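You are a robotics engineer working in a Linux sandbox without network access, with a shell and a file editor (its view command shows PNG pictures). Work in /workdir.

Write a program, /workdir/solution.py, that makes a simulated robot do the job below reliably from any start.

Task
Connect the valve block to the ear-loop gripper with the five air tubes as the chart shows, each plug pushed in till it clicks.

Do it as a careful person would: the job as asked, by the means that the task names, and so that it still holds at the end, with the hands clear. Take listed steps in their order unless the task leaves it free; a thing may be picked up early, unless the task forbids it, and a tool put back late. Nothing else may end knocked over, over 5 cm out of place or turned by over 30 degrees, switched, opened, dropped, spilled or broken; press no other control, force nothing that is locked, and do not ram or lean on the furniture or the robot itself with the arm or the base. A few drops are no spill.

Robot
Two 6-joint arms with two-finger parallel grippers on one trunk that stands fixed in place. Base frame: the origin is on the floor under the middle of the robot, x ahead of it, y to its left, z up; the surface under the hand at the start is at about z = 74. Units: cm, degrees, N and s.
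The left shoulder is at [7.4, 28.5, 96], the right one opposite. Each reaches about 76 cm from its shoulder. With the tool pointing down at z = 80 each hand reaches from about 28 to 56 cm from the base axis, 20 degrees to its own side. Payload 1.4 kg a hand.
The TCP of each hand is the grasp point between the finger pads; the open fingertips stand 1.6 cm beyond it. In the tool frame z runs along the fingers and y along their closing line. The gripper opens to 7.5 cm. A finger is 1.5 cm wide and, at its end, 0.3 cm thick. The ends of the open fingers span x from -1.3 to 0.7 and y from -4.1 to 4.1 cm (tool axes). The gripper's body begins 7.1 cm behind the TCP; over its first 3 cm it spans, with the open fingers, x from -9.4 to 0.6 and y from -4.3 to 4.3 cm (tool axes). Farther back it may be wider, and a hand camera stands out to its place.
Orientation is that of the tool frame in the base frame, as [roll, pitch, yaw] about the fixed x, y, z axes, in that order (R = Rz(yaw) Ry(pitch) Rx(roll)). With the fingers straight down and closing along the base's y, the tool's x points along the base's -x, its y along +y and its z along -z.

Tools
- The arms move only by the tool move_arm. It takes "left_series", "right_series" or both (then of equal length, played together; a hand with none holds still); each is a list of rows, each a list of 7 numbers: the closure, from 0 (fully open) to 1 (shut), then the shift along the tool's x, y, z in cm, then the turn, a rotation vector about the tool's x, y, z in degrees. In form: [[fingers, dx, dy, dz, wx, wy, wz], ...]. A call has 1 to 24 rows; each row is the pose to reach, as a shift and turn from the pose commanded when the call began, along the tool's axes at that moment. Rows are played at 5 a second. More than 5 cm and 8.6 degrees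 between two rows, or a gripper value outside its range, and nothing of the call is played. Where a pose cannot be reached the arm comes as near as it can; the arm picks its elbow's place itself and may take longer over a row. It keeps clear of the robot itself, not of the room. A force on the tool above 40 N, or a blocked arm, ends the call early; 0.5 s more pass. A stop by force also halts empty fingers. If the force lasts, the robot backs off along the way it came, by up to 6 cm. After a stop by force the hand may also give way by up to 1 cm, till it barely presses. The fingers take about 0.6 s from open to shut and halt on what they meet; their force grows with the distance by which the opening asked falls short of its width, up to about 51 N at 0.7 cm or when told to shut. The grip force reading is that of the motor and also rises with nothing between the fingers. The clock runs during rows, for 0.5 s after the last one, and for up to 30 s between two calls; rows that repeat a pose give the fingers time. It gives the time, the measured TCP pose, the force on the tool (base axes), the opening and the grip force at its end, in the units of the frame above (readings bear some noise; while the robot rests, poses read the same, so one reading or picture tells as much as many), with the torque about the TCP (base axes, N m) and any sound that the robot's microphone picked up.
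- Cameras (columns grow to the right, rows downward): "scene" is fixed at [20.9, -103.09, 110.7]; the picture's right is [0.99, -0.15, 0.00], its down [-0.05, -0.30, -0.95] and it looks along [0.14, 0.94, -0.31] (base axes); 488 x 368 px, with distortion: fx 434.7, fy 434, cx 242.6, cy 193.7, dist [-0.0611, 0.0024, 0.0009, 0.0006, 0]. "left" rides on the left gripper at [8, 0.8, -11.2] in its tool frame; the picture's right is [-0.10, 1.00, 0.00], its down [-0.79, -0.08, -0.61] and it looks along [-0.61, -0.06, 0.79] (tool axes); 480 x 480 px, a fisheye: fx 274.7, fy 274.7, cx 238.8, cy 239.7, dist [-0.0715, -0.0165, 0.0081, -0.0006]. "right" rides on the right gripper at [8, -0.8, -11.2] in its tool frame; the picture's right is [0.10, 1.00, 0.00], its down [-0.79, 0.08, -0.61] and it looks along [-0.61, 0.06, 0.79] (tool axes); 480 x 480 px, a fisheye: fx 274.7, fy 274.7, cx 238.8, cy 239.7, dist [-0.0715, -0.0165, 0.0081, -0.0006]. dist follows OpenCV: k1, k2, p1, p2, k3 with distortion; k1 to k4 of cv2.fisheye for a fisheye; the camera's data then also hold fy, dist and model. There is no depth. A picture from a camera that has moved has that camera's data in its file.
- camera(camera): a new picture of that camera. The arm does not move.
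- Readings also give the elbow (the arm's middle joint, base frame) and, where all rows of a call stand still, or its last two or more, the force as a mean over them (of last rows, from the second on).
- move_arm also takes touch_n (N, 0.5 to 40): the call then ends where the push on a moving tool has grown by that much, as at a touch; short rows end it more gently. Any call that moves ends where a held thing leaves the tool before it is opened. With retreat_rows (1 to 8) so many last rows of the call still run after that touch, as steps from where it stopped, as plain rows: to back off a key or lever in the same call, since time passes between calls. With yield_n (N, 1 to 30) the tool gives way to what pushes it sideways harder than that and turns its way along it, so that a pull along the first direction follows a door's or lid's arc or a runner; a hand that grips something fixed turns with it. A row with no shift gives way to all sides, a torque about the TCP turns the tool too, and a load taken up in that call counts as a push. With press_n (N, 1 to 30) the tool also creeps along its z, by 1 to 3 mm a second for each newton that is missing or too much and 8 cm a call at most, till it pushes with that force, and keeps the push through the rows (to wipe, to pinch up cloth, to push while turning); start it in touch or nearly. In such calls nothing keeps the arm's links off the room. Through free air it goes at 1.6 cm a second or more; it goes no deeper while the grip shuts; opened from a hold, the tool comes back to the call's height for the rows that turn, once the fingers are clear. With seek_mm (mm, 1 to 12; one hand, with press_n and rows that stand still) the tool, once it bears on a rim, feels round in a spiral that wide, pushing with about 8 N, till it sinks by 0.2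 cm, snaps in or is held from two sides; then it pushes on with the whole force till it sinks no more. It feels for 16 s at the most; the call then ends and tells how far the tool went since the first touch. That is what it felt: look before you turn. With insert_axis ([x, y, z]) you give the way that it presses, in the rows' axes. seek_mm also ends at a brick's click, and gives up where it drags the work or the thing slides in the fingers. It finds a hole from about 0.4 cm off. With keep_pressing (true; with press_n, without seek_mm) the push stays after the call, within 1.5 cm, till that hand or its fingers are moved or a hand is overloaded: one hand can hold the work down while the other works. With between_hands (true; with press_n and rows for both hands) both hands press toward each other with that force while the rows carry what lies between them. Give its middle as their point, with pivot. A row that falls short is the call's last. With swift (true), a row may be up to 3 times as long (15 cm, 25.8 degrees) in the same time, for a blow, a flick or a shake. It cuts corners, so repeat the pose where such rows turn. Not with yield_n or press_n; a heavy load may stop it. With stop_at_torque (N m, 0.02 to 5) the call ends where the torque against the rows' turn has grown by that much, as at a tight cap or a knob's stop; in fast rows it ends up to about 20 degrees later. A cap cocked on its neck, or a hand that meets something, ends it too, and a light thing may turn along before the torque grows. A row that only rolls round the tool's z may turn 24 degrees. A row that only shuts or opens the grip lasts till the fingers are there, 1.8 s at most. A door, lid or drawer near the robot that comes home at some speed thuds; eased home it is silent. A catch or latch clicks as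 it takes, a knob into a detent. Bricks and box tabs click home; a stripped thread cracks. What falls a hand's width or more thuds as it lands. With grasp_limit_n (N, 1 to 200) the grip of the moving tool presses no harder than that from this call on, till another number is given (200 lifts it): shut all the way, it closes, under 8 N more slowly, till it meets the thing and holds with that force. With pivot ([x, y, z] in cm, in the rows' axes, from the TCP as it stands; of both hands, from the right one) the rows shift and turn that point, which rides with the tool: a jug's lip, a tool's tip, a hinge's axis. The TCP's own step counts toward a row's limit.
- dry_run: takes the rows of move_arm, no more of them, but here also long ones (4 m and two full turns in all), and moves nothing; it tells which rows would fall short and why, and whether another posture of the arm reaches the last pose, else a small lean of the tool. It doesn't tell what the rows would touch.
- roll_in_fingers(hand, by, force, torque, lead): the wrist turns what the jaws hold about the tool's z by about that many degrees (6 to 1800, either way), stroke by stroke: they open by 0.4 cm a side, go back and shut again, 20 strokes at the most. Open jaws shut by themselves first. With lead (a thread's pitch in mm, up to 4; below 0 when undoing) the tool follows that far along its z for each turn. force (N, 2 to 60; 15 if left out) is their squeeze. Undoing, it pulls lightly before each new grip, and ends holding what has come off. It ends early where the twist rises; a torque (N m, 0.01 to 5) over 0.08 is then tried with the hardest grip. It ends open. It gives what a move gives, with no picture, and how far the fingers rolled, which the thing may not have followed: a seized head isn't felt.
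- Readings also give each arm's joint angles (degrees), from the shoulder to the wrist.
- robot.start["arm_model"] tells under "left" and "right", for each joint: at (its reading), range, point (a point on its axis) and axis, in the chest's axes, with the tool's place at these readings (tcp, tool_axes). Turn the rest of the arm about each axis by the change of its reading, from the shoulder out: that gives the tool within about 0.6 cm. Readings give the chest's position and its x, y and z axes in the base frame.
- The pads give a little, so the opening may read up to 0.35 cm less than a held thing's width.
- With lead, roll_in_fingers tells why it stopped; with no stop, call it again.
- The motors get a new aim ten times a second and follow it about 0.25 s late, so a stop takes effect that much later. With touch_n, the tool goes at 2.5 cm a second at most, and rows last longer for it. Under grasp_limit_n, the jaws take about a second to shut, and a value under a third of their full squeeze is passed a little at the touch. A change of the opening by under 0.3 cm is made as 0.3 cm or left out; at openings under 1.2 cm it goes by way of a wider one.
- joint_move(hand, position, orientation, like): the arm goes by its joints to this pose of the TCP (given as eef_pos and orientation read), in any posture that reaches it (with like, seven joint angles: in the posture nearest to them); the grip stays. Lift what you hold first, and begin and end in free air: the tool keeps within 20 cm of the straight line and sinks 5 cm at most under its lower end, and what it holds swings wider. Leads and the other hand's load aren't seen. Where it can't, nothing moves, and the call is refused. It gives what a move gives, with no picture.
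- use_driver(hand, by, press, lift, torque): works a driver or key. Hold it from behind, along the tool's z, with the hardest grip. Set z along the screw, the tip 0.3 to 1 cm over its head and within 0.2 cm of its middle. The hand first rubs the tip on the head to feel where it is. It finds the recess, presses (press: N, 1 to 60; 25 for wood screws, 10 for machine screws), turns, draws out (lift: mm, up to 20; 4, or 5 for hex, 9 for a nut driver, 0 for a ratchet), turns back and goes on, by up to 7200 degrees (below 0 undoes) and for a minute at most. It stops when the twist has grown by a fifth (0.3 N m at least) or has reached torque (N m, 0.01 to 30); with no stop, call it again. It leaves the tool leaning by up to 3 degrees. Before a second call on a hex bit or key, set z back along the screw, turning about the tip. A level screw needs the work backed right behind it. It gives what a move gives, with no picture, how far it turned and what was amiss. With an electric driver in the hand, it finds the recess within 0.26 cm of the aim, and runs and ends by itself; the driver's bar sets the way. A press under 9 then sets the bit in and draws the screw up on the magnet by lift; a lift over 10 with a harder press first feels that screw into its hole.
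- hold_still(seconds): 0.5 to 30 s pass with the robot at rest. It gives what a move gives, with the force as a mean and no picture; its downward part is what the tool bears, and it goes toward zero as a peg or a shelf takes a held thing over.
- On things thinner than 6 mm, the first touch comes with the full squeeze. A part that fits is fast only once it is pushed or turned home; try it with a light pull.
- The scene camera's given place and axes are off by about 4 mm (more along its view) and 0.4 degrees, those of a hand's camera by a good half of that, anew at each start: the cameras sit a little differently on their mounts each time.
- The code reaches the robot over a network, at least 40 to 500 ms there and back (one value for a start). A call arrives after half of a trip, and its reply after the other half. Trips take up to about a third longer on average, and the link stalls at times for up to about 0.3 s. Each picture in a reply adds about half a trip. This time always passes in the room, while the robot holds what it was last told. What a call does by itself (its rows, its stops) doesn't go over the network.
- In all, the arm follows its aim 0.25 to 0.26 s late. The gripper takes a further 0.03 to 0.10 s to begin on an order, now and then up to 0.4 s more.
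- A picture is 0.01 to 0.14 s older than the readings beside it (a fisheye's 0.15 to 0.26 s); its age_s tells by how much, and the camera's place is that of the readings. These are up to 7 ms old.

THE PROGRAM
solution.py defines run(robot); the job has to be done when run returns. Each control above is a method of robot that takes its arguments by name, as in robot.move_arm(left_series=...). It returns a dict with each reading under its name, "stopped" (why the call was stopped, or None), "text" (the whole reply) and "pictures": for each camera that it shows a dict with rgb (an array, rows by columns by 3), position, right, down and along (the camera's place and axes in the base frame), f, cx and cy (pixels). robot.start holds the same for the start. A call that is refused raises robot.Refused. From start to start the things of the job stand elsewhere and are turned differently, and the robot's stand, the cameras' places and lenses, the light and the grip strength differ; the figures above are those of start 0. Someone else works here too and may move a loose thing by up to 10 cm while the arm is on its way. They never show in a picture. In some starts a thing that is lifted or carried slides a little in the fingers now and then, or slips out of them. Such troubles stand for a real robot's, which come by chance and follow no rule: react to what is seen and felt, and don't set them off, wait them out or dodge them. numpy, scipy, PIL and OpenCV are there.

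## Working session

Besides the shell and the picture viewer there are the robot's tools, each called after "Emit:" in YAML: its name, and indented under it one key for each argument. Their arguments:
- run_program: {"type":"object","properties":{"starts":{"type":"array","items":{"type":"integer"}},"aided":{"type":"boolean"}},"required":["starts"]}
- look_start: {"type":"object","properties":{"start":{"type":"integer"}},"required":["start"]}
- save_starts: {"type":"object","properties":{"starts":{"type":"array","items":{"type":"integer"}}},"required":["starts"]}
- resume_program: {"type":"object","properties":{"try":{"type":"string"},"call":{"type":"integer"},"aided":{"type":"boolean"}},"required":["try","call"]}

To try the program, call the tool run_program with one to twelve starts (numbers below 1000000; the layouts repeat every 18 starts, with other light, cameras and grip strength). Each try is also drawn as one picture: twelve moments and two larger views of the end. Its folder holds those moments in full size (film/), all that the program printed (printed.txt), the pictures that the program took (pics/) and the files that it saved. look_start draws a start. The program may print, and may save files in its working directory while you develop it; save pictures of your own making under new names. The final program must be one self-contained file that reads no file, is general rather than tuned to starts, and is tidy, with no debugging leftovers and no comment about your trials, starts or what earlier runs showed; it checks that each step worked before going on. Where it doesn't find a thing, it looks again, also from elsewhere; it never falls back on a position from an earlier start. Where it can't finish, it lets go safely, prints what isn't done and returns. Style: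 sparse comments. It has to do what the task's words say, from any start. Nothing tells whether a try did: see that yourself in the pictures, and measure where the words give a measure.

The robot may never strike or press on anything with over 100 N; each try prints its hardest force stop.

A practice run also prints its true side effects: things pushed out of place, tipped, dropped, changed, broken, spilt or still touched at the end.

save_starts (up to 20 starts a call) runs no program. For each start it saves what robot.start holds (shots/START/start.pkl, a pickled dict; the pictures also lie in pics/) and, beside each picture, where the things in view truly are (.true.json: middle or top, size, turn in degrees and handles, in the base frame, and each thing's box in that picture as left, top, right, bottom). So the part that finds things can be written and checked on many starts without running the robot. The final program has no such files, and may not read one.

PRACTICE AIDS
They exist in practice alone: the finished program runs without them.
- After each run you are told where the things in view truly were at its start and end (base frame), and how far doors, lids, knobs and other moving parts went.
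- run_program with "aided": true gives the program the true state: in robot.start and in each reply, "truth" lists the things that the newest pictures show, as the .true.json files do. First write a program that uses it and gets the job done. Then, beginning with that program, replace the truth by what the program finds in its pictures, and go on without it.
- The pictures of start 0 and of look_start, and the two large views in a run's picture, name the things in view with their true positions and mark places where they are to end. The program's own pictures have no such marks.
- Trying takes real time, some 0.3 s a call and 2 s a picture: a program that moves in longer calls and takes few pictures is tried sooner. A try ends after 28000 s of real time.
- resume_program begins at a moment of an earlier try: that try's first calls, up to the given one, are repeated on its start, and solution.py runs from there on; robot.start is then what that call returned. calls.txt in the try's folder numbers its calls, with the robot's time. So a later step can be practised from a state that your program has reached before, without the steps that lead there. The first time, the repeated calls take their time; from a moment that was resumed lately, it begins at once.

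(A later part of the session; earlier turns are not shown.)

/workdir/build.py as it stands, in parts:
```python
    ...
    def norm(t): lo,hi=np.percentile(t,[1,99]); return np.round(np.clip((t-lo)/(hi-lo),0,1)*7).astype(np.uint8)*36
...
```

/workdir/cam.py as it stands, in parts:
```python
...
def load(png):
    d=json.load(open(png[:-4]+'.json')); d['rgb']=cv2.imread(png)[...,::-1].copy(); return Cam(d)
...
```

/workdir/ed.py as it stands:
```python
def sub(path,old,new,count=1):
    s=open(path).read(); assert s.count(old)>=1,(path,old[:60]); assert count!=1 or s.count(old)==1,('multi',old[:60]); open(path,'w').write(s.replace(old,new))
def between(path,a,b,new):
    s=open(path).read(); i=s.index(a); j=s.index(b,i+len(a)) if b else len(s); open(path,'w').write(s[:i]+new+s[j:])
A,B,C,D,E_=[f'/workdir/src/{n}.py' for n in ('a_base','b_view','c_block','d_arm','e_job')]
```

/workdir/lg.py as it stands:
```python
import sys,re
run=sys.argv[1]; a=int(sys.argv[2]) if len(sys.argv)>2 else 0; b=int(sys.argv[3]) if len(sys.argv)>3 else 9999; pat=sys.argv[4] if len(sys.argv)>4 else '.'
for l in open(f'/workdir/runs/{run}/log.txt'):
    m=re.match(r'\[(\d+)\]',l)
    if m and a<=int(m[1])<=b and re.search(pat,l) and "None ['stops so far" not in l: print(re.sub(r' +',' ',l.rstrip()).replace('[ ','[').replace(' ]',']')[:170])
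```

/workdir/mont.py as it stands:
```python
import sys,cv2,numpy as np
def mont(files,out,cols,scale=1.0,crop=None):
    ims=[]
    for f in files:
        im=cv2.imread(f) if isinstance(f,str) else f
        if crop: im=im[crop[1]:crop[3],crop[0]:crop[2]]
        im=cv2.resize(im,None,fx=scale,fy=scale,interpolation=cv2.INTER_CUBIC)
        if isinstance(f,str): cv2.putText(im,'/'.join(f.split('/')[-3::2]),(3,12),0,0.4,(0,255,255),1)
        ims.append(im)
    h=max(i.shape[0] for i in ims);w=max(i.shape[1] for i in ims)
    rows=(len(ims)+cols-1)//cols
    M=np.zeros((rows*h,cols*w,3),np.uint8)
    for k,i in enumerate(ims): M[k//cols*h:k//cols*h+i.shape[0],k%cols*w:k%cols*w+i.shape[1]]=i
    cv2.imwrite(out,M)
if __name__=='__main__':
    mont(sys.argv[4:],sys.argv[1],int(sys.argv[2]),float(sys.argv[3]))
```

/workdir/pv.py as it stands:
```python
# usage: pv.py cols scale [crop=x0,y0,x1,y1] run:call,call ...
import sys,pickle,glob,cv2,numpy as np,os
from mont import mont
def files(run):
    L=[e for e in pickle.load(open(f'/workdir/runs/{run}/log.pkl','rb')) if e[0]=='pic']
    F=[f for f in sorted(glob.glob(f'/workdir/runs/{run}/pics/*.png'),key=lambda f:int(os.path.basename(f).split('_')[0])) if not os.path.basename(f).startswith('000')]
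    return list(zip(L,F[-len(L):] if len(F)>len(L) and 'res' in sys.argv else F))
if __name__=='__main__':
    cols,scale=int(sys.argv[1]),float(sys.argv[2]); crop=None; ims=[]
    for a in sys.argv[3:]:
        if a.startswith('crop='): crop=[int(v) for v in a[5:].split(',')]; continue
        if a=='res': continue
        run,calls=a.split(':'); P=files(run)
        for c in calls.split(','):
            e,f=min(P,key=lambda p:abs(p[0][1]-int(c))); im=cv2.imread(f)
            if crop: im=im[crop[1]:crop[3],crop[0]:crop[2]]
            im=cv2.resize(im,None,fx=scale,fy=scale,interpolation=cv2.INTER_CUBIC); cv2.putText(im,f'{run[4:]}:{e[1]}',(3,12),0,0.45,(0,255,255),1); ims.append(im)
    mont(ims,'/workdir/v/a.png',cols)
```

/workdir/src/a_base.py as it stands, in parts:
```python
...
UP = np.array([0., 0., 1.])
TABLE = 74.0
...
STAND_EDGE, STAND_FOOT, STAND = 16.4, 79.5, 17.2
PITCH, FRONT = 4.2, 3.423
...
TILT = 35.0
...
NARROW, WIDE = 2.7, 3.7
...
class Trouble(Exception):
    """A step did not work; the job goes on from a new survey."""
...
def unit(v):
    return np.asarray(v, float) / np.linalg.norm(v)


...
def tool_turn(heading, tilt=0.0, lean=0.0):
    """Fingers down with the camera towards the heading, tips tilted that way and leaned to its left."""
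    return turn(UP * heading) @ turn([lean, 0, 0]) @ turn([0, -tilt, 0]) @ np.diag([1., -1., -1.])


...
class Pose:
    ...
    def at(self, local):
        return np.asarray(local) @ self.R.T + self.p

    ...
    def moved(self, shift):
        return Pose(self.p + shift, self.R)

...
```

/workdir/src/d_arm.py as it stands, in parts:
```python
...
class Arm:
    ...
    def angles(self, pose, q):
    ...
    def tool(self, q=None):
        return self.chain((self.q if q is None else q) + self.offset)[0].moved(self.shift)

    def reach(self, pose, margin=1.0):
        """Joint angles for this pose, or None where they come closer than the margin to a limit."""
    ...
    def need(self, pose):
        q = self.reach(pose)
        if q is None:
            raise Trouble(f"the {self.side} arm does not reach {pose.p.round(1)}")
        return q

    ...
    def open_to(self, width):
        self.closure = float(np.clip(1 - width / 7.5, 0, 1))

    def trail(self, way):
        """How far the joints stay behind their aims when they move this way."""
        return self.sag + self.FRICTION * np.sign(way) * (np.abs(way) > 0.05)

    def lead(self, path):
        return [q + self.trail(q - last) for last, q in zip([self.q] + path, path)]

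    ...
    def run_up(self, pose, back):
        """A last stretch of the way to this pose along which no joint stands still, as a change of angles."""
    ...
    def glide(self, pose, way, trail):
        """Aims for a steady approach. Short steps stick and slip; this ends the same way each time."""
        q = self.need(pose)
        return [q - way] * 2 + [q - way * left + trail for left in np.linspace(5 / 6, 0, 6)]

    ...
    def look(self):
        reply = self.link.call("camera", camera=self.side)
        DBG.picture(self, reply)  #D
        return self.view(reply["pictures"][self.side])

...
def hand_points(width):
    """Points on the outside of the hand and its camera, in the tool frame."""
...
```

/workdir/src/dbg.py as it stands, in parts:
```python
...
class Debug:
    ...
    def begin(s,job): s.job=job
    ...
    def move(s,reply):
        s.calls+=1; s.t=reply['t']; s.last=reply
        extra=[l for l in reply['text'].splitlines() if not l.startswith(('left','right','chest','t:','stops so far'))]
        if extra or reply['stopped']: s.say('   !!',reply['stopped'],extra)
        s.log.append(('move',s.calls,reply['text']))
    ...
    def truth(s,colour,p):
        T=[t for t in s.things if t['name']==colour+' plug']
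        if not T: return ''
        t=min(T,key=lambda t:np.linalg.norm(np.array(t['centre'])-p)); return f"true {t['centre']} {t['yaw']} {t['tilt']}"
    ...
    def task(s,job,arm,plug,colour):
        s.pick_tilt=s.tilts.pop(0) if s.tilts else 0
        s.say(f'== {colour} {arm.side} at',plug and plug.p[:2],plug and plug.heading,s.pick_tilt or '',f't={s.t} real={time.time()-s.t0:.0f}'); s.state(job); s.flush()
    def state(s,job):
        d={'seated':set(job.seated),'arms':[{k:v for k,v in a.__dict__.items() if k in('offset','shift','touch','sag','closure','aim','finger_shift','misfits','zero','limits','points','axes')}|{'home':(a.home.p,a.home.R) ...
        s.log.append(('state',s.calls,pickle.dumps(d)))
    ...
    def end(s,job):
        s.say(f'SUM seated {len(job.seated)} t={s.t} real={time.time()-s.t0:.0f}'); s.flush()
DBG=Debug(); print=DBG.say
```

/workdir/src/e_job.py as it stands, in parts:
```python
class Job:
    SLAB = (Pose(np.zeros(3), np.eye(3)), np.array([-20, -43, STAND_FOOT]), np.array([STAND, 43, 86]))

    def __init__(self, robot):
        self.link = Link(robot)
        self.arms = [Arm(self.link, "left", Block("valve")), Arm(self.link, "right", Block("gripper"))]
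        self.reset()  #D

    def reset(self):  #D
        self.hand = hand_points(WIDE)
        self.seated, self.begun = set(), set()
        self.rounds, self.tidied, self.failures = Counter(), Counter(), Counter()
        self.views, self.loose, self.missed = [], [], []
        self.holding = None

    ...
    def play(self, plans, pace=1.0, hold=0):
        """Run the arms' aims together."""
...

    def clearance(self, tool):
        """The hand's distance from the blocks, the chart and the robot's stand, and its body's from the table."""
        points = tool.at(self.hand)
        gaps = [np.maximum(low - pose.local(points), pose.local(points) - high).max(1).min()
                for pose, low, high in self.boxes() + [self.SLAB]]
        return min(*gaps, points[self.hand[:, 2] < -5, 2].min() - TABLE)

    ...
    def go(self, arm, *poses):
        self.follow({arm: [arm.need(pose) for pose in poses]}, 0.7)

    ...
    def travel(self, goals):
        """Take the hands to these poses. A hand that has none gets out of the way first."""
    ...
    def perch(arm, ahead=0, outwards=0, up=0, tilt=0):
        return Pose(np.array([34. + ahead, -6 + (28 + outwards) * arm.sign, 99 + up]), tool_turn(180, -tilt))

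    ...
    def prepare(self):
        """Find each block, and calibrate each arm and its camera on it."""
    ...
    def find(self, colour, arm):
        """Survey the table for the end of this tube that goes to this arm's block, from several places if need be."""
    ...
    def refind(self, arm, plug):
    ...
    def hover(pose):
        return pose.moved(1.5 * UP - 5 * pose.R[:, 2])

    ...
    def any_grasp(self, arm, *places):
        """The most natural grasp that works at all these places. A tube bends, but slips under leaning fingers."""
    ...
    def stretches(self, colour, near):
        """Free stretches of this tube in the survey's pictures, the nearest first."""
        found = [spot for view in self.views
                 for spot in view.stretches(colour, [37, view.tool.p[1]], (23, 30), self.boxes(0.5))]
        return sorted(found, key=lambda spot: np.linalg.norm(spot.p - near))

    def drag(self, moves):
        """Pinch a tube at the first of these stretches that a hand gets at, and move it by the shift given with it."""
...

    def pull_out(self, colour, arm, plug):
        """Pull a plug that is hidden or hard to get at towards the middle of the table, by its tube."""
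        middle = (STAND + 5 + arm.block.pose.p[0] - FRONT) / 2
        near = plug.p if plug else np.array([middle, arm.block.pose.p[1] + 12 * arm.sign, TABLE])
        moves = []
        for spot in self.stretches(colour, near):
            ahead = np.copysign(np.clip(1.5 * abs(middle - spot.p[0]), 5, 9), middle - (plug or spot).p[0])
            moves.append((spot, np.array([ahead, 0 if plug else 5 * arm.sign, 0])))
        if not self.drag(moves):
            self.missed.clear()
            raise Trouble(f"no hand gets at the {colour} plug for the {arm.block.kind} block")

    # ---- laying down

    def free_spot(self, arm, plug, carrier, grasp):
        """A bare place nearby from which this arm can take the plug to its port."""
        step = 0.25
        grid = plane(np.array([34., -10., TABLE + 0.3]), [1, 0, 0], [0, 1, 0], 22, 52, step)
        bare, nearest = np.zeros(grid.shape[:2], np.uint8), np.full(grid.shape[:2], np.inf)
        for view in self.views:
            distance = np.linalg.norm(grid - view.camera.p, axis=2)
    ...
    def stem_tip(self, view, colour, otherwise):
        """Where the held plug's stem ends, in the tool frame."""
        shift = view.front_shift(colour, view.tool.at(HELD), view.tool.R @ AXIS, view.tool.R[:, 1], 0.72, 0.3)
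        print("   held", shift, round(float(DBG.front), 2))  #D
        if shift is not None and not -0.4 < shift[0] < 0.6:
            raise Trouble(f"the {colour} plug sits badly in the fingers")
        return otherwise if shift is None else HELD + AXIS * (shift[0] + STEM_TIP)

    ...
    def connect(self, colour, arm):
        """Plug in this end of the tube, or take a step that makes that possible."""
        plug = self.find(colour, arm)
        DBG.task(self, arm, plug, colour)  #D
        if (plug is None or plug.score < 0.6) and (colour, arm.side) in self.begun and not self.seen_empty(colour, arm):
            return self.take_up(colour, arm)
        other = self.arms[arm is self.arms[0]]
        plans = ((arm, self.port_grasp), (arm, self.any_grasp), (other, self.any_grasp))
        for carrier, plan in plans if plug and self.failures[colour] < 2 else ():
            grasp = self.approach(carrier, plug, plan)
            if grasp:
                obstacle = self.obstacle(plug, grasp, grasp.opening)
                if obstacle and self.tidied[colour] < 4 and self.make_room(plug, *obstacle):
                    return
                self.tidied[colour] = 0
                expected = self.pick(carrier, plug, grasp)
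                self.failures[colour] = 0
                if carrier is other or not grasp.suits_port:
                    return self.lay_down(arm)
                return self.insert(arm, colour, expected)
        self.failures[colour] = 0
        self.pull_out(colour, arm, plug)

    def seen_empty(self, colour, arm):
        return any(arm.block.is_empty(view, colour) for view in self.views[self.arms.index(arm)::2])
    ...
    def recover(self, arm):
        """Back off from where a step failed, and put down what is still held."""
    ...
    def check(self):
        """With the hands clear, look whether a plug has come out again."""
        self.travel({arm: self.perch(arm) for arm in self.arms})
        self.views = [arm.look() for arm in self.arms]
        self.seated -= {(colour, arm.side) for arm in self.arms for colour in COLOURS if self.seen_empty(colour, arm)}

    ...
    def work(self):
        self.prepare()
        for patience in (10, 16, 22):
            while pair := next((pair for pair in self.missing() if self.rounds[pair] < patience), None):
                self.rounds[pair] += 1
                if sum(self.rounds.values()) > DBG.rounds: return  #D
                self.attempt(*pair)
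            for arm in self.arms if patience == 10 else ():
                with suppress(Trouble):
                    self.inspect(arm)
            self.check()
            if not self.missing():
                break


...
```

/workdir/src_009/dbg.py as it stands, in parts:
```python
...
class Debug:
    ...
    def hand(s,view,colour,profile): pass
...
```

```bash
cd /workdir && cp -r src src_019 && cat > e1.py <<'EOF'
from ed import *
sub(E_,'''        self.hand = hand_points(WIDE)
        self.seated, self.begun = set(), set()
        self.rounds, self.tidied, self.failures = Counter(), Counter(), Counter()
''','''        self.seated, self.begun = set(), set()
        self.rounds, self.tidied, self.failures, self.rescued = Counter(), Counter(), Counter(), Counter()
''')
sub(E_,'''np.array([STAND, 43, 86]))
''','''np.array([STAND, 43, 86]))
    OPEN_HAND, SHUT_HAND = hand_points(WIDE), hand_points(0)
''')
sub(E_,'''    def clearance(self, tool):''','''    def clearance(self, tool, hand=OPEN_HAND):''')
sub(E_,'''        points = tool.at(self.hand)''','''        points = tool.at(hand)''')
sub(E_,'''points[self.hand[:, 2] < -5, 2]''','''points[hand[:, 2] < -5, 2]''')
sub(E_,'''not -0.4 < shift[0] < 0.6''','''not -0.5 < shift[0] < 0.6''')
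between(E_,'''    def pull_out(self''','''    # ---- laying down''','''    def rake(self, plug, way):
        """Slide a plug out from beside a block or the stand, with the shut fingertips on its far shoulder."""
        options = []
        for arm, *angles in itertools.product(self.arms, (180, 90, 270), (0, TILT), (0, 20, -20)):
            R = tool_turn(*angles)
            tip = min(R @ [x, 0, 1.6] for x in (-1.0, 0.7)) if 0 else R @ [-1.0 if angles[1] else -0.15, 0, 1.6]
            for beyond in (1.0, 0.6, 0.2):
                pose = Pose(plug.p - beyond * unit(way) - tip, R)
                poses = (pose, self.hover(pose), pose.moved(way))
                gap = min(self.clearance(p, self.SHUT_HAND) for p in poses)
                if gap > 0.3 and all(arm.reach(p, 4) is not None for p in poses):
                    options.append((min(gap, 1.5) + 2 * beyond - abs(arm.points[0, 1] - plug.p[1]) / 20, arm, pose))
                    break
        if not options or any(np.linalg.norm(plug.p - p) < 1.5 for p in self.missed):
            return False
        _, arm, pose = max(options, key=lambda option: option[0])
        self.missed.append(plug.p)
        arm.open_to(NARROW)
        self.travel({arm: self.hover(pose)})
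        seen = self.refind(arm, plug) or plug
        print("   rake", arm.side, plug.p, seen.p, pose.p, round(pose.yaw), pose.R[:, 2], way, arm.touch)  #D
        if np.linalg.norm(seen.p - plug.p) < 2.5:
            pose = pose.moved(seen.p - plug.p + UP * arm.touch)
            arm.open_to(0)
            way_down = arm.run_up(pose, 2.4 * UP)
            self.play({arm: arm.glide(pose.moved(2.2 * UP), way_down, arm.trail(way_down))}, 0.7)
            self.play({arm: arm.glide(pose, way_down, arm.aim - arm.q)}, 0.7)
            print("   down", arm.tool().p - pose.p, arm.look() and DBG.truth(plug.colour, plug.p))  #D
            self.play({arm: arm.lead([arm.need(pose.moved(way))])}, 0.3)
            print("   raked", arm.tool().p - pose.p, arm.look() and DBG.truth(plug.colour, plug.p))  #D
            self.go(arm, self.hover(pose.moved(way)))
        return True

    def pull_out(self, colour, arm, plug, within=np.inf):
        """Get a plug that is hidden or hard to get at towards the middle of the table, directly or by its tube."""
        middle = (STAND + 5 + arm.block.pose.p[0] - FRONT) / 2
        near = plug.p if plug else np.array([middle, arm.block.pose.p[1] + 12 * arm.sign, TABLE])
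        if abs(near[0] - middle) > 5 and self.rake(plug, np.array([np.copysign(5, middle - near[0]), 0, 0])):
            return True
        moves = []
        for spot in self.stretches(colour, near):
            ahead = np.copysign(np.clip(1.5 * abs(middle - spot.p[0]), 5, 9), middle - (plug or spot).p[0])
            moves.append((spot, np.array([ahead, 0 if plug else 5 * arm.sign, 0])))
        return self.drag([move for move in moves if np.linalg.norm(move[0].p - near) < within])

    def secure(self, arm):
        """A plug under the stand is apt to slide over the table's edge, so it is fetched out before anything else."""
        for plug in self.loose:
            if plug.p[0] < STAND + 0.8 and self.rescued[plug.colour] < 3:
                self.rescued[plug.colour] += 1
                if self.pull_out(plug.colour, arm, plug, 16):
                    return True
                self.rescued[plug.colour] -= 1
        return False

''')
sub(E_,'''min(R @ [x, 0, 1.6] for x in (-1.0, 0.7)) if 0 else ''','')
sub(E_,'''        DBG.task(self, arm, plug, colour)  #D
''','''        DBG.task(self, arm, plug, colour)  #D
        if self.secure(arm):
            return
''')
sub(E_,'''        self.pull_out(colour, arm, plug)

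''','''        if not self.pull_out(colour, arm, plug):
            self.missed.clear()
            raise Trouble(f"no hand gets at the {colour} plug for the {arm.block.kind} block")

''')
sub(E_,'''        """With the hands clear, look whether a plug has come out again."""
        self.travel({arm: self.perch(arm) for arm in self.arms})
''','''        """Take the hands clear and look whether a plug has come out again."""
        for _ in range(3):
            try:
                self.travel({arm: self.perch(arm) for arm in self.arms})
                break
            except Trouble:
                self.recover(self.arms[0])
''')
sub(E_,'(10, 16, 22)','(12, 20, 28)')
sub(E_,'patience == 10','patience == 12')
sub(E_,'DBG.rounds: return  #D','DBG.rounds: return self.check()  #D')
EOF
python3 e1.py && cat > x_rake.py <<'EOF'
def run(robot):
    job=Job(robot); DBG.begin(job)
    try:
        job.prepare(); R=job.arms[1]; L=job.arms[0]
        job.find('yellow',R); DBG.state(job)
        print('SUM secure',job.secure(R))
        for k in range(2):
            job.find('yellow',R); print('SUM secure',job.secure(R))
        # push the plug nearest to the gripper block against it, then rake it out again
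        bx=R.block.pose.p[0]-FRONT
        for k in range(3):
            job.find('yellow',R)
            c=[p for p in job.loose if -30<p.p[1]<22]
            p=max(c,key=lambda p:p.p[0])
            print('SUM nearest',p.colour,p.p,bx)
            if p.p[0]>bx-2.5: break
            job.missed.clear(); job.rake(p,np.array([min(7,bx-1.5-p.p[0]),0,0]))
        job.missed.clear()
        for k in range(2):
            job.find('yellow',R)
            q=min([o for o in job.loose if o.colour==p.colour],key=lambda o:np.linalg.norm(o.p-p.p))
            print('SUM now',q.p,q.heading,job.any_grasp(R,q))
            if k==0: print('SUM pull',job.pull_out(q.colour,R,q))
        job.check()
    except Trouble as t: print('Stopped:',t)
    finally: DBG.end(job)
EOF
python3 build.py x_rake.py; for s in 0 1 2 3 4 5 6 7 8 9 10 11 12 13 14 15 16 17; do python3 - $s <<'EOF'
import sys,json,glob
s=sys.argv[1]; T={}
for f in glob.glob(f'/workdir/shots/{s}/**/*.true.json',recursive=True):
    d=json.load(open(f)); d=d if isinstance(d,list) else d.get('things',d)
    for t in d:
        if 'plug' in t['name'] or 'block' in t['name']: T[(t['name'],round(t['centre'][1]))]=t['centre']
print(s,' '.join(f"{k[0][:3]}({v[0]:.0f},{v[1]:.0f})" for k,v in sorted(T.items(),key=lambda kv:(-kv[1][1]))))
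EOF
done
```

```text
84844 6434
0 red(41,22) blu(31,18) gre(42,9) yel(25,4) bla(40,3) red(35,-36) blu(29,-40) gre(41,-48) yel(29,-54) bla(39,-54)
1 yel(24,24) gre(39,23) red(32,16) blu(24,14) bla(29,8) yel(30,-34) gre(34,-34) red(29,-42) blu(24,-44) bla(33,-49)
2 red(43,30) yel(32,24) gre(46,21) bla(40,17) blu(34,14) red(42,-27) yel(31,-34) gre(46,-36) bla(41,-40) blu(36,-44)
3 bla(43,32) yel(29,28) blu(34,27) gre(42,26) red(41,19) bla(39,-25) yel(29,-30) blu(35,-31) gre(44,-31) red(42,-39)
4 red(35,22) gre(44,17) bla(31,15) yel(22,12) blu(28,9) red(35,-36) gre(42,-40) bla(33,-42) yel(26,-46) blu(32,-48)
5 blu(33,36) bla(42,33) gre(46,26) red(37,22) yel(25,22) blu(27,-21) bla(43,-24) gre(41,-32) red(36,-36) yel(26,-36)
6 yel(36,38) blu(38,32) gre(46,27) red(42,26) bla(38,18) yel(36,-18) blu(34,-24) gre(47,-31) red(42,-32) bla(39,-40)
7 bla(40,25) yel(24,23) red(44,23) gre(47,16) blu(30,8) bla(31,-32) yel(25,-34) red(43,-35) gre(41,-40) blu(34,-50)
8 blu(31,35) gre(47,25) bla(40,25) yel(28,25) red(42,16) blu(30,-22) gre(42,-32) bla(32,-32) yel(27,-33) red(51,-41)
9 blu(28,25) gre(39,20) red(33,19) yel(18,16) bla(34,7) blu(23,-33) gre(36,-38) red(32,-39) yel(20,-41) bla(33,-51)
10 gre(29,32) red(42,27) bla(38,23) blu(29,14) yel(25,12) gre(40,-24) red(37,-30) bla(33,-33) blu(29,-44) yel(32,-45)
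11 yel(18,28) gre(37,27) blu(24,22) bla(28,15) red(34,9) yel(20,-29) gre(36,-29) blu(24,-36) bla(33,-42) red(41,-45)
12 red(28,34) yel(20,31) gre(32,30) blu(24,24) bla(22,15) red(31,-23) yel(17,-27) gre(36,-27) blu(23,-34) bla(36,-40)
13 blu(22,35) red(38,32) bla(30,25) yel(26,24) gre(39,23) blu(32,-21) red(37,-25) bla(35,-33) yel(27,-34) gre(43,-35)
14 blu(40,36) gre(32,33) yel(24,26) bla(31,25) red(37,23) blu(34,-18) gre(42,-23) yel(22,-31) bla(32,-32) red(37,-33)
15 red(48,22) yel(30,15) gre(44,14) bla(38,8) blu(33,8) red(40,-35) gre(50,-42) yel(29,-42) bla(48,-47) blu(36,-49)
16 blu(24,18) gre(38,17) red(32,9) bla(27,7) yel(19,0) blu(21,-38) gre(38,-41) red(32,-49) bla(25,-50) yel(29,-56)
17 red(39,37) bla(41,30) gre(47,21) blu(36,19) yel(31,12) red(38,-21) bla(40,-28) gre(48,-37) blu(30,-38) yel(36,-40)
```

Emit:
run_program:
  starts: [12,9,11]
  aided: true

```text
start 12: the program ran to its end; ended at 19 s after 25 calls; force stops 0; side effects: none; picture: runs/020_start12/film.png
truly, at the start (base frame, cm): blue air tube middle [23.3, -4.8, 74.3]; blue plug middle [23.7, 24.0, 74.7], turned -1.0 degrees; blue plug middle [23.0, -33.5, 74.7], turned -1.0 degrees; red air tube middle [28.9, 5.4, 74.3]; red plug middle [27.5, 34.1, 74.7], turned 3.0 degrees; red plug middle [30.6, -23.4, 74.7], turned 3.0 degrees; yellow air tube middle [18.1, 1.9, 74.3]; yellow plug middle [19.5, 30.7, 74.7], turned -3.0 degrees; yellow plug middle [16.8, -26.8, 74.7], turned -3.0 degrees; green air tube middle [34.1, 1.5, 74.3]; green plug middle [31.7, 30.2, 74.7], turned 5.0 degrees; green plug middle [36.5, -27.2, 74.7], turned 5.0 degrees; black air tube middle [31.5, -12.2, 74.4]; black plug middle [22.5, 14.7, 74.7], turned 26.0 degrees; black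 plug middle [36.4, -40.5, 74.7], turned 9.0 degrees; tube chart middle [68.2, 0.1, 87.3], turned -100.0 degrees
truly, at the end (base frame, cm): blue air tube middle [23.3, -4.8, 74.3]; blue plug middle [23.7, 24.0, 74.7], turned -1.0 degrees; blue plug middle [23.0, -33.5, 74.7], turned -1.0 degrees; red air tube middle [28.9, 5.4, 74.3]; red plug middle [27.5, 34.1, 74.7], turned 3.0 degrees; red plug middle [30.6, -23.4, 74.7], turned 3.0 degrees; yellow air tube middle [18.1, 1.9, 74.3]; yellow plug middle [19.5, 30.7, 74.7], turned -3.0 degrees; yellow plug middle [16.8, -26.8, 74.7], turned -3.0 degrees; green air tube middle [34.1, 1.5, 74.3]; green plug middle [31.7, 30.2, 74.7], turned 5.0 degrees; green plug middle [36.5, -27.2, 74.7], turned 5.0 degrees; black air tube middle [31.5, -12.2, 74.4]; black plug middle [22.5, 14.7, 74.7], turned 26.0 degrees; black plug middle [36.4, -40.5, 74.7], turned 9.0 degrees; tube chart middle [68.2, 0.1, 87.3], turned -100.0 degrees
[25] Stopped: the right hand fell short by 9.5 cm
[25] SUM seated 0 t=18.5 real=28

start 9: the program ran to its end; ended at 35 s after 39 calls; force stops 0; side effects: none; picture: runs/020_start9/film.png
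truly, at the start (base frame, cm): blue air tube middle [25.6, -4.1, 74.3]; blue plug middle [28.5, 24.6, 74.7], turned -6.0 degrees; blue plug middle [22.7, -32.7, 74.7], turned -6.0 degrees; red air tube middle [32.4, -10.0, 74.3]; red plug middle [32.8, 18.8, 74.7], turned -1.0 degrees; red plug middle [32.1, -38.7, 74.7], turned -1.0 degrees; yellow air tube middle [19.3, -12.5, 74.3]; yellow plug middle [18.1, 16.3, 74.7], turned 2.0 degrees; yellow plug middle [20.4, -41.3, 74.7], turned 2.0 degrees; green air tube middle [37.6, -8.7, 74.3]; green plug middle [39.1, 20.0, 74.7], turned -3.0 degrees; green plug middle [36.1, -37.5, 74.7], turned -3.0 degrees; black air tube middle [33.6, -22.0, 74.3]; black plug middle [33.9, 6.8, 74.7], turned 0.0 degrees; black plug middle [33.4, -50.8, 74.7], turned 0.0 degrees; tube chart middle [65.5, -11.6, 87.3], turned -92.0 degrees
truly, at the end (base frame, cm): blue air tube middle [25.6, -4.1, 74.3]; blue plug middle [28.5, 24.6, 74.7], turned -6.0 degrees; blue plug middle [22.7, -32.7, 74.7], turned -6.0 degrees; red air tube middle [32.4, -10.0, 74.3]; red plug middle [32.8, 18.8, 74.7], turned -1.0 degrees; red plug middle [32.1, -38.7, 74.7], turned -1.0 degrees; yellow air tube middle [19.3, -12.5, 74.3]; yellow plug middle [18.1, 16.3, 74.7], turned 2.0 degrees; yellow plug middle [20.4, -41.3, 74.7], turned 2.0 degrees; green air tube middle [37.5, -8.7, 74.3]; green plug middle [37.7, 20.0, 74.8], turned 4.0 degrees; green plug middle [36.1, -37.5, 74.8], turned -3.0 degrees; black air tube middle [33.6, -22.0, 74.3]; black plug middle [33.9, 6.8, 74.7], turned 0.0 degrees; black plug middle [33.4, -50.8, 74.7], turned 0.0 degrees; tube chart middle [65.5, -11.6, 87.3], turned -92.0 degrees
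[17] SUM secure False
[19] SUM secure False
[21] SUM secure False
[23] SUM nearest green [39.06 19.44 74.7 ] 41.54827499054291
[25] SUM now [39.07 19.42 74.7 ] 84.0 Grasp(swing=195, tilt=-18, lean=12)
[33] SUM pull True
[36] SUM now [37.85 19.47 74.7 ] 90.0 Grasp(swing=180, tilt=-18, lean=12)
[39] SUM seated 0 t=34.2 real=50

start 11: the program ran to its end; ended at 54 s after 50 calls; force stops 0; side effects: none; picture: runs/020_start11/film.png
truly, at the start (base frame, cm): blue air tube middle [24.2, -6.8, 74.3]; blue plug middle [24.3, 22.0, 74.7], turned 0.0 degrees; blue plug middle [24.0, -35.6, 74.7], turned 0.0 degrees; red air tube middle [36.1, -17.7, 74.4]; red plug middle [33.8, 9.2, 74.7], turned -25.0 degrees; red plug middle [41.2, -45.2, 74.7], turned 4.0 degrees; yellow air tube middle [18.7, -0.6, 74.3]; yellow plug middle [17.8, 28.2, 74.7], turned 2.0 degrees; yellow plug middle [19.5, -29.4, 74.7], turned 2.0 degrees; green air tube middle [36.6, -1.3, 74.3]; green plug middle [36.6, 27.3, 74.7], turned -2.0 degrees; green plug middle [35.8, -29.4, 74.7], turned 12.0 degrees; black air tube middle [30.6, -13.7, 74.3]; black plug middle [28.4, 15.0, 74.7], turned 4.0 degrees; black plug middle [32.7, -42.4, 74.7], turned 4.0 degrees; tube chart middle [66.1, 0.1, 87.3], turned -84.0 degrees
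truly, at the end (base frame, cm): blue air tube middle [24.2, -6.8, 74.3]; blue plug middle [24.3, 22.0, 74.7], turned 0.0 degrees; blue plug middle [24.0, -35.6, 74.7], turned 0.0 degrees; red air tube middle [36.0, -17.8, 74.4]; red plug middle [33.7, 9.3, 74.8], turned -24.0 degrees; red plug middle [41.2, -45.4, 74.7], turned 0.0 degrees; yellow air tube middle [18.7, -0.6, 74.3]; yellow plug middle [17.8, 28.2, 74.7], turned 2.0 degrees; yellow plug middle [19.5, -29.4, 74.7], turned 2.0 degrees; green air tube middle [36.3, -1.3, 74.3]; green plug middle [36.5, 27.5, 74.7], turned 2.0 degrees; green plug middle [35.3, -30.1, 74.7], turned -1.0 degrees; black air tube middle [30.6, -13.7, 74.3]; black plug middle [28.4, 15.0, 74.7], turned 4.0 degrees; black plug middle [32.7, -42.4, 74.7], turned 4.0 degrees; tube chart middle [66.1, 0.1, 87.3], turned -84.0 degrees
[17] SUM secure False
[19] SUM secure False
[21] SUM secure False
[23] SUM nearest green [ 35.98 -29.83  74.7 ] 41.579357581962604
[34] SUM nearest green [ 39.79 -29.91  74.7 ] 41.579357581962604
[36] SUM now [ 39.79 -29.89  74.7 ] 284.0 None
[44] SUM pull True
[47] SUM now [ 35.53 -30.57  74.7 ] 268.0 Grasp(swing=0, tilt=18, lean=0)
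[50] SUM seated 0 t=53.1 real=73
```

```bash
cd /workdir && for s in 12 9 11; do echo == $s; python3 lg.py 020_start$s 15 2000 '.' | cut -c1-250; done; tail -12 runs/020_start12/calls.txt | cut -c1-400
```

```text
== 12
[17] survey bla(23 15 116) bla(37 -40 280) blu(24 24 86) blu(23 -33 270) gre(32 30 92) gre(37 -27 276) red(28 34 90) red(31 -23 274) yel(20 31 86) yel(17 -27 268)
[19] see [] true [16.8, -26.8, 74.7] -3.0 90
[19] rake right [17.05 -26.73 74.7] [17.05 -26.73 74.7] [16.15 -26.73 76.58] 180 [-0.57 0. -0.82] [5. 0. 0.] -0.5
[22] down [2.47 0.2 5.89] true [16.8, -26.8, 74.7] -3.0 90
[24] raked [11.21 0.14 7.26] true [16.8, -26.8, 74.7] -3.0 90
[25] miss right [6.18 -0.76 7.12] [5.16 -5.82 25.98 -25.2 3.86 4.99]
[25] Stopped: the right hand fell short by 9.5 cm
[25] SUM seated 0 t=18.5 real=28
== 9
[17] survey bla(34 6 88) bla(34 -51 270) blu(29 24 82) blu(23 -32 264) gre(39 19 84) gre(36 -37 266) red(33 18 86) red(32 -38 272) yel(18 16 90) yel(21 -41 272)
[17] SUM secure False
[19] survey bla(34 6 88) bla(34 -51 270) blu(29 24 82) blu(23 -32 264) gre(39 19 84) gre(36 -37 266) red(33 18 86) red(32 -38 272) yel(18 16 90) yel(21 -41 272)
[19] SUM secure False
[21] survey bla(34 6 88) bla(34 -51 270) blu(29 24 82) blu(23 -32 264) gre(39 19 84) gre(36 -37 268) red(33 18 86) red(32 -38 272) yel(18 16 90) yel(21 -41 272)
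[21] SUM secure False
[23] survey bla(34 6 86) bla(34 -51 270) blu(29 24 80) blu(23 -32 264) gre(39 19 84) gre(36 -37 268) red(33 18 86) red(32 -38 272) yel(18 16 90) yel(21 -41 270)
[23] SUM nearest green [39.06 19.44 74.7] 41.54827499054291
[25] survey bla(34 6 88) bla(34 -51 270) blu(29 24 80) blu(23 -32 264) gre(39 19 84) gre(36 -37 266) red(33 18 86) red(32 -38 272) yel(18 16 90) yel(21 -41 270)
[25] SUM now [39.07 19.42 74.7] 84.0 Grasp(swing=195, tilt=-18, lean=12)
[27] see [([38.83, 19.05], 82, 1.0, [4.78, -0.38])] true [39.1, 20.0, 74.7] -3.0 90
[27] rake left [39.07 19.42 74.7] [38.83 19.05 74.7] [39.92 19.42 76.3] 180 [0. 0. -1.] [-5. 0. 0.] -0.5
[30] down [0.02 -0.02 0.59] true [39.1, 20.0, 74.7] -3.0 90
[32] raked [-4.58 -0.13 0.48] true [37.7, 20.0, 74.8] 4.0 90
[33] SUM pull True
[36] survey bla(34 7 88) bla(34 -51 270) blu(29 24 82) blu(23 -32 262) gre(38 19 90) gre(36 -37 268) red(33 18 86) red(32 -39 272) yel(18 16 90) yel(21 -41 270)
[36] SUM now [37.85 19.47 74.7] 90.0 Grasp(swing=180, tilt=-18, lean=12)
[39] SUM seated 0 t=34.2 real=50
== 11
[17] survey bla(29 15 92) bla(33 -43 274) blu(25 22 88) blu(24 -36 268) gre(37 28 86) gre(36 -30 282) red(34 10 64) red(41 -46 272) yel(18 29 90) yel(20 -30 270)
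[17] SUM secure False
[19] survey bla(29 15 92) bla(33 -43 274) blu(25 22 88) blu(24 -36 268) gre(37 28 86) gre(36 -30 282) red(34 10 62) red(41 -46 272) yel(18 29 90) yel(20 -30 270)
[19] SUM secure False
[21] survey bla(29 15 92) bla(33 -43 274) blu(25 22 88) blu(24 -36 268) gre(37 28 86) gre(36 -30 282) red(34 10 64) red(41 -46 272) yel(18 29 90) yel(20 -30 270)
[21] SUM secure False
[23] survey bla(29 15 92) bla(33 -43 274) blu(25 22 88) blu(24 -36 268) gre(37 28 86) gre(36 -30 282) red(34 10 64) red(41 -46 274) yel(18 29 90) yel(20 -30 270)
[23] SUM nearest green [35.98 -29.83 74.7] 41.579357581962604
[25] see [([36.2, -30.15], 284, 1.0, [3.58, 0.61])] true [35.8, -29.4, 74.7] 12.0 90
[25] rake right [35.98 -29.83 74.7] [36.2 -30.15 74.7] [34.43 -29.68 76.2] 90 [0.34 -0. -0.94] [4.1 0. 0.] -0.5
[28] down [-0.01 0.14 0.21] true [36.3, -29.5, 74.7] 13.0 90
[30] raked [4. -0.01 -0.13] true [40.0, -29.3, 74.7] 19.0 92
[34] survey bla(28 15 92) bla(33 -43 274) blu(24 22 88) blu(24 -36 268) gre(37 28 88) gre(40 -30 284) red(34 10 64) red(41 -46 272) yel(18 29 92) yel(20 -30 270)
[34] SUM nearest green [39.79 -29.91 74.7] 41.579357581962604
[36] survey bla(28 15 92) bla(33 -43 272) blu(24 22 88) blu(24 -36 268) gre(37 28 88) gre(40 -30 284) red(34 10 64) red(41 -46 270) yel(18 29 92) yel(20 -30 270)
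[36] SUM now [39.79 -29.89 74.7] 284.0 None
[38] see [([40.21, -30.12], 288, 1.0, [3.28, -1.03])] true [39.8, -29.4, 74.7] 20.0 90
[38] rake right [39.79 -29.89 74.7] [40.21 -30.12 74.7] [40.24 -29.74 76.2] 90 [0.34 -0. -0.94] [-5. 0. 0.] -0.5
[41] down [-0.02 -0.01 0.6] true [39.8, -29.4, 74.7] 20.0 90
[43] raked [-4.37 0.02 0.28] true [35.5, -30.2, 74.7] -1.0 90
[44] SUM pull True
[47] survey bla(28 15 94) bla(33 -43 274) blu(24 22 90) blu(24 -36 270) gre(37 28 90) gre(36 -31 268) red(33 10 64) red(41 -46 270) yel(18 29 90) yel(20 -30 270)
[47] SUM now [35.53 -30.57 74.7] 268.0 Grasp(swing=0, tilt=18, lean=0)
[50] SUM seated 0 t=53.1 real=73
14 8.6 s camera
15 9.6 s move_arm
16 9.7 s camera
17 10.1 s camera
18 12.4 s move_arm
19 12.5 s camera
20 13.9 s move_arm
21 15.2 s move_arm
22 15.3 s camera
23 17.3 s move_arm
24 17.3 s camera
25 18.5 s move_arm
```

```bash
cd /workdir && python3 - <<'EOF'
import pickle
L=pickle.load(open('runs/020_start12/log.pkl','rb'))
for e in L:
    if e[0]=='move' and e[1]>=18: print(e[1],[l for l in e[2].splitlines() if not l.startswith(('left','chest'))])
EOF
ls runs/020_start12/film; python3 pv.py 3 1 020_start12:19,22,24
```

```text
18 ['t: 12.4', 'right_eef_pos: [18.48, -26.47, 81.96]', 'right_orientation: [178.4, -33.7, -178.1]', 'right_contact_force: [1.7, -0.4, 1.6]', 'right_moment: [-0.03, 0.06, 0.03]', 'right_grip_width: 2.7', 'right_grasp_force: 0.1', 'right_joint angles: [7.8, 27.5, 0.0, 128.4, 57.5, 85.1, 5.0]', 'right_elbow: [20.12, -28.1, 119.4]', "right joints allow a turn about the tool's z of: [10.0, -10.0]"]
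20 ['t: 13.9', 'right_eef_pos: [17.99, -26.48, 81.8]', 'right_orientation: [178.1, -34.1, -178.0]', 'right_contact_force: [1.0, -0.8, 1.1]', 'right_moment: [-0.04, 0.04, -0.01]', 'right_grip_width: 0.0', 'right_grasp_force: 42.5', 'right_joint angles: [7.8, 27.5, 0.0, 129.4, 57.0, 84.9, 4.8]', 'right_elbow: [20.12, -28.1, 119.4]', "right hand out of reach, approached as far as the arm can: row 1 (row 1: the arm would meet the robot's body; short by 2.3 cm and 5.0 degrees)", "right joints allow a turn about the tool's z of: [120.0, -120.0]"]
21 ['t: 15.2', 'right_eef_pos: [18.13, -26.49, 81.6]', 'right_orientation: [172.2, -36.8, -176.7]', 'right_contact_force: [-1.0, -1.1, 2.3]', 'right_moment: [0.03, 0.07, 0.02]', 'right_grip_width: 0.0', 'right_grasp_force: 42.6', 'right_joint angles: [4.5, 30.9, 0.0, 127.6, 58.2, 81.5, 1.0]', 'right_elbow: [21.5, -28.8, 118.7]', "right hand out of reach, approached as far as the arm can: row 4 (row 4: the arm would meet the robot's body; short by 1.8 cm and 1.0 degrees)", "right joints allow a turn about the tool's z of: [120.0, -120.0]"]
23 ['t: 17.3', 'right_eef_pos: [26.84, -26.58, 83.04]', 'right_orientation: [171.8, -36.1, -177.1]', 'right_contact_force: [-3.6, 0.7, 0.7]', 'right_moment: [0.01, -0.08, -0.04]', 'right_grip_width: 0.0', 'right_grasp_force: 41.8', 'right_joint angles: [2.9, 40.9, 0.0, 102.8, 72.4, 81.8, 0.0]', 'right_elbow: [25.3, -28.99, 115.89]', "right joints allow a turn about the tool's z of: [120.0, -120.0]"]
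25 ['t: 18.5', 'right_eef_pos: [29.62, -27.5, 88.51]', 'right_orientation: [171.7, -37.3, -177.2]', 'right_contact_force: [-1.1, 0.5, -1.1]', 'right_moment: [0.03, -0.05, -0.03]', 'right_grip_width: 0.0', 'right_grasp_force: 42.5', 'right_joint angles: [1.2, 40.5, 0.0, 89.8, 87.2, 82.7, -1.3]', 'right_elbow: [25.1, -29.61, 116.12]', "right joints allow a turn about the tool's z of: [100.0, -10.0]"]
00_0s.png
01_0s.png
02_6s.png
03_6s.png
04_6s.png
05_12s.png
06_12s.png
07_19s.png
08_19s.png
09_19s.png
10_19s.png
11_19s.png
```

```bash
cd /workdir && grep -h -c "out of reach" runs/01[5-9]*/log.txt | tr '\n' ' '; grep -H "out of reach" runs/01[5-9]*/log.txt | cut -c1-260 | head -20; cat lg.py
```

```text
0 0 0 0 0 0 0 0 0 0 0 0 0 0 import sys,re
run=sys.argv[1]; a=int(sys.argv[2]) if len(sys.argv)>2 else 0; b=int(sys.argv[3]) if len(sys.argv)>3 else 9999; pat=sys.argv[4] if len(sys.argv)>4 else '.'
for l in open(f'/workdir/runs/{run}/log.txt'):
    m=re.match(r'\[(\d+)\]',l)
    if m and a<=int(m[1])<=b and re.search(pat,l) and "None ['stops so far" not in l: print(re.sub(r' +',' ',l.rstrip()).replace('[ ','[').replace(' ]',']')[:170])
```

```bash
cd /workdir && python3 - <<'EOF'
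import pickle,glob
for f in sorted(glob.glob('runs/01[4-9]*/log.pkl')):
    L=pickle.load(open(f,'rb'))
    for e in L:
        if e[0]=='move':
            for l in e[2].splitlines():
                if l.startswith(('left ','right ')) and 'joints allow' not in l: print(f[5:-8],e[1],l[:200])
EOF
```

```text
014_start16 561 left hand out of reach, approached as far as the arm can: row 1 (row 1: the arm would meet the robot's body; short by 0.5 cm and 1.0 degrees)
015_start9 119 left hand out of reach, approached as far as the arm can: row 3 (row 3: the arm would meet the robot's body; short by 1.0 cm and 1.0 degrees)
018_start16 18 right hand out of reach, approached as far as the arm can: row 10 (row 10: the arm would meet the other arm; short by 2.0 cm and 5.0 degrees)
018_start16 21 left hand out of reach, approached as far as the arm can: row 1 (row 1: the arm would meet the other arm; short by 1.4 cm and 6.0 degrees)
018_start16 21 right hand out of reach, approached as far as the arm can: row 1 (row 1: the arm would meet the other arm; short by 2.4 cm and 5.0 degrees)
018_start16 22 left hand out of reach, approached as far as the arm can: row 1 (row 1: the arm would meet the other arm; short by 1.9 cm and 8.0 degrees)
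018_start16 23 left hand out of reach, approached as far as the arm can: row 1 (row 1: the arm would meet the other arm; short by 1.9 cm and 8.0 degrees)
018_start16 24 left hand out of reach, approached as far as the arm can: row 1 (row 1: the arm would meet the other arm; short by 1.9 cm and 8.0 degrees)
018_start16 25 left hand out of reach, approached as far as the arm can: row 1 (row 1: the arm would meet the other arm; short by 1.9 cm and 8.0 degrees)
018_start16 26 left hand out of reach, approached as far as the arm can: row 1 (row 1: the arm would meet the other arm; short by 1.8 cm and 8.0 degrees)
018_start16 27 left hand out of reach, approached as far as the arm can: row 1 (row 1: the arm would meet the other arm; short by 1.9 cm and 8.0 degrees)
018_start16 28 left hand out of reach, approached as far as the arm can: row 1 (row 1: the arm would meet the other arm; short by 1.8 cm and 8.0 degrees)
018_start16 29 left hand out of reach, approached as far as the arm can: row 1 (row 1: the arm would meet the other arm; short by 1.9 cm and 8.0 degrees)
018_start16 30 left hand out of reach, approached as far as the arm can: row 1 (row 1: the arm would meet the other arm; short by 1.9 cm and 8.0 degrees)
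018_start16 31 left hand out of reach, approached as far as the arm can: row 1 (row 1: the arm would meet the other arm; short by 1.9 cm and 8.0 degrees)
018_start16 32 left hand out of reach, approached as far as the arm can: row 1 (row 1: the arm would meet the other arm; short by 1.8 cm and 8.0 degrees)
018_start16 33 left hand out of reach, approached as far as the arm can: row 1 (row 1: the arm would meet the other arm; short by 1.9 cm and 8.0 degrees)
018_start16 34 left hand out of reach, approached as far as the arm can: row 1 (row 1: the arm would meet the other arm; short by 1.8 cm and 8.0 degrees)
018_start16 35 left hand out of reach, approached as far as the arm can: row 1 (row 1: the arm would meet the other arm; short by 1.9 cm and 8.0 degrees)
018_start16 36 left hand out of reach, approached as far as the arm can: row 1 (row 1: the arm would meet the other arm; short by 1.8 cm and 8.0 degrees)
018_start16 37 left hand out of reach, approached as far as the arm can: row 1 (row 1: the arm would meet the other arm; short by 1.8 cm and 8.0 degrees)
018_start16 38 left hand out of reach, approached as far as the arm can: row 1 (row 1: the arm would meet the other arm; short by 1.8 cm and 8.0 degrees)
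018_start16 39 left hand out of reach, approached as far as the arm can: row 1 (row 1: the arm would meet the other arm; short by 2.0 cm and 8.0 degrees)
018_start16 40 left hand out of reach, approached as far as the arm can: row 1 (row 1: the arm would meet the other arm; short by 1.7 cm and 8.0 degrees)
018_start16 41 left hand out of reach, approached as far as the arm can: row 1 (row 1: the arm would meet the other arm; short by 2.0 cm and 8.0 degrees)
018_start16 42 left hand out of reach, approached as far as the arm can: row 1 (row 1: the arm would meet the other arm; short by 1.9 cm and 8.0 degrees)
018_start16 43 left hand out of reach, approached as far as the arm can: row 1 (row 1: the arm would meet the other arm; short by 1.9 cm and 8.0 degrees)
018_start16 44 left hand out of reach, approached as far as the arm can: row 1 (row 1: the arm would meet the other arm; short by 1.8 cm and 8.0 degrees)
018_start16 45 left hand out of reach, approached as far as the arm can: row 1 (row 1: the arm would meet the other arm; short by 1.8 cm and 8.0 degrees)
018_start16 46 left hand out of reach, approached as far as the arm can: row 1 (row 1: the arm would meet the other arm; short by 1.9 cm and 8.0 degrees)
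018_start16 47 left hand out of reach, approached as far as the arm can: row 1 (row 1: the arm would meet the other arm; short by 2.0 cm and 8.0 degrees)
018_start9 252 right hand out of reach, approached as far as the arm can: row 9 (row 9: the arm would meet the other arm; short by 2.7 cm and 5.0 degrees)
018_start9 262 right hand out of reach, approached as far as the arm can: row 5 (row 5: the arm would meet the other arm; short by 0.3 cm and 1.0 degrees)
018_start9 264 right hand out of reach, approached as far as the arm can: row 6 (row 6: the arm would meet the other arm; short by 0.5 cm and 1.0 degrees)
018_start9 266 right hand out of reach, approached as far as the arm can: row 8 (row 8: the arm would meet the other arm; short by 0.4 cm and 1.0 degrees)
018_start9 268 right hand out of reach, approached as far as the arm can: row 8 (row 8: the arm would meet the other arm; short by 0.6 cm and 1.0 degrees)
018_start9 270 right hand out of reach, approached as far as the arm can: row 10 (row 10: the arm would meet the other arm; short by 0.6 cm and 1.0 degrees)
018_start9 272 right hand out of reach, approached as far as the arm can: row 10 (row 10: the arm would meet the other arm; short by 0.5 cm and 1.0 degrees)
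018_start9 274 left hand out of reach, approached as far as the arm can: row 1 (row 1: the arm would meet the other arm; short by 2.1 cm and 1.0 degrees)
018_start9 280 right hand out of reach, approached as far as the arm can: row 9 (row 9: joint 4 at its end (1 is at the shoulder); short by 1.2 cm and 2.0 degrees)
018_start9 287 right hand out of reach, approached as far as the arm can: row 8 (row 8: the arm would meet the other arm; short by 0.9 cm and 2.0 degrees)
018_start9 288 left hand out of reach, approached as far as the arm can: row 1 (row 1: the arm would meet the other arm; short by 1.2 cm and 0.0 degrees)
018_start9 289 left hand out of reach, approached as far as the arm can: row 1 (row 1: the arm would meet the other arm; short by 1.2 cm and 2.0 degrees)
018_start9 290 left hand out of reach, approached as far as the arm can: row 1 (row 1: the arm would meet the other arm; short by 1.1 cm and 2.0 degrees)
018_start9 291 left hand out of reach, approached as far as the arm can: row 1 (row 1: the arm would meet the other arm; short by 1.0 cm and 2.0 degrees)
018_start9 292 left hand out of reach, approached as far as the arm can: row 1 (row 1: the arm would meet the other arm; short by 1.2 cm and 2.0 degrees)
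018_start9 293 left hand out of reach, approached as far as the arm can: row 1 (row 1: the arm would meet the other arm; short by 1.9 cm and 4.0 degrees)
019_start16 151 left hand out of reach, approached as far as the arm can: row 1 (row 1: the arm can't take that pose from this posture; short by 0.0 cm and 3.0 degrees)
019_start9 94 left hand out of reach, approached as far as the arm can: row 2 (row 2: the arm would meet the robot's body; short by 0.6 cm and 0.0 degrees)
```

```bash
cd /workdir && python3 pv.py 4 1.5 crop=130,110,350,290 020_start9:30,32 020_start11:41,43 && echo ok
```

```text
ok
```

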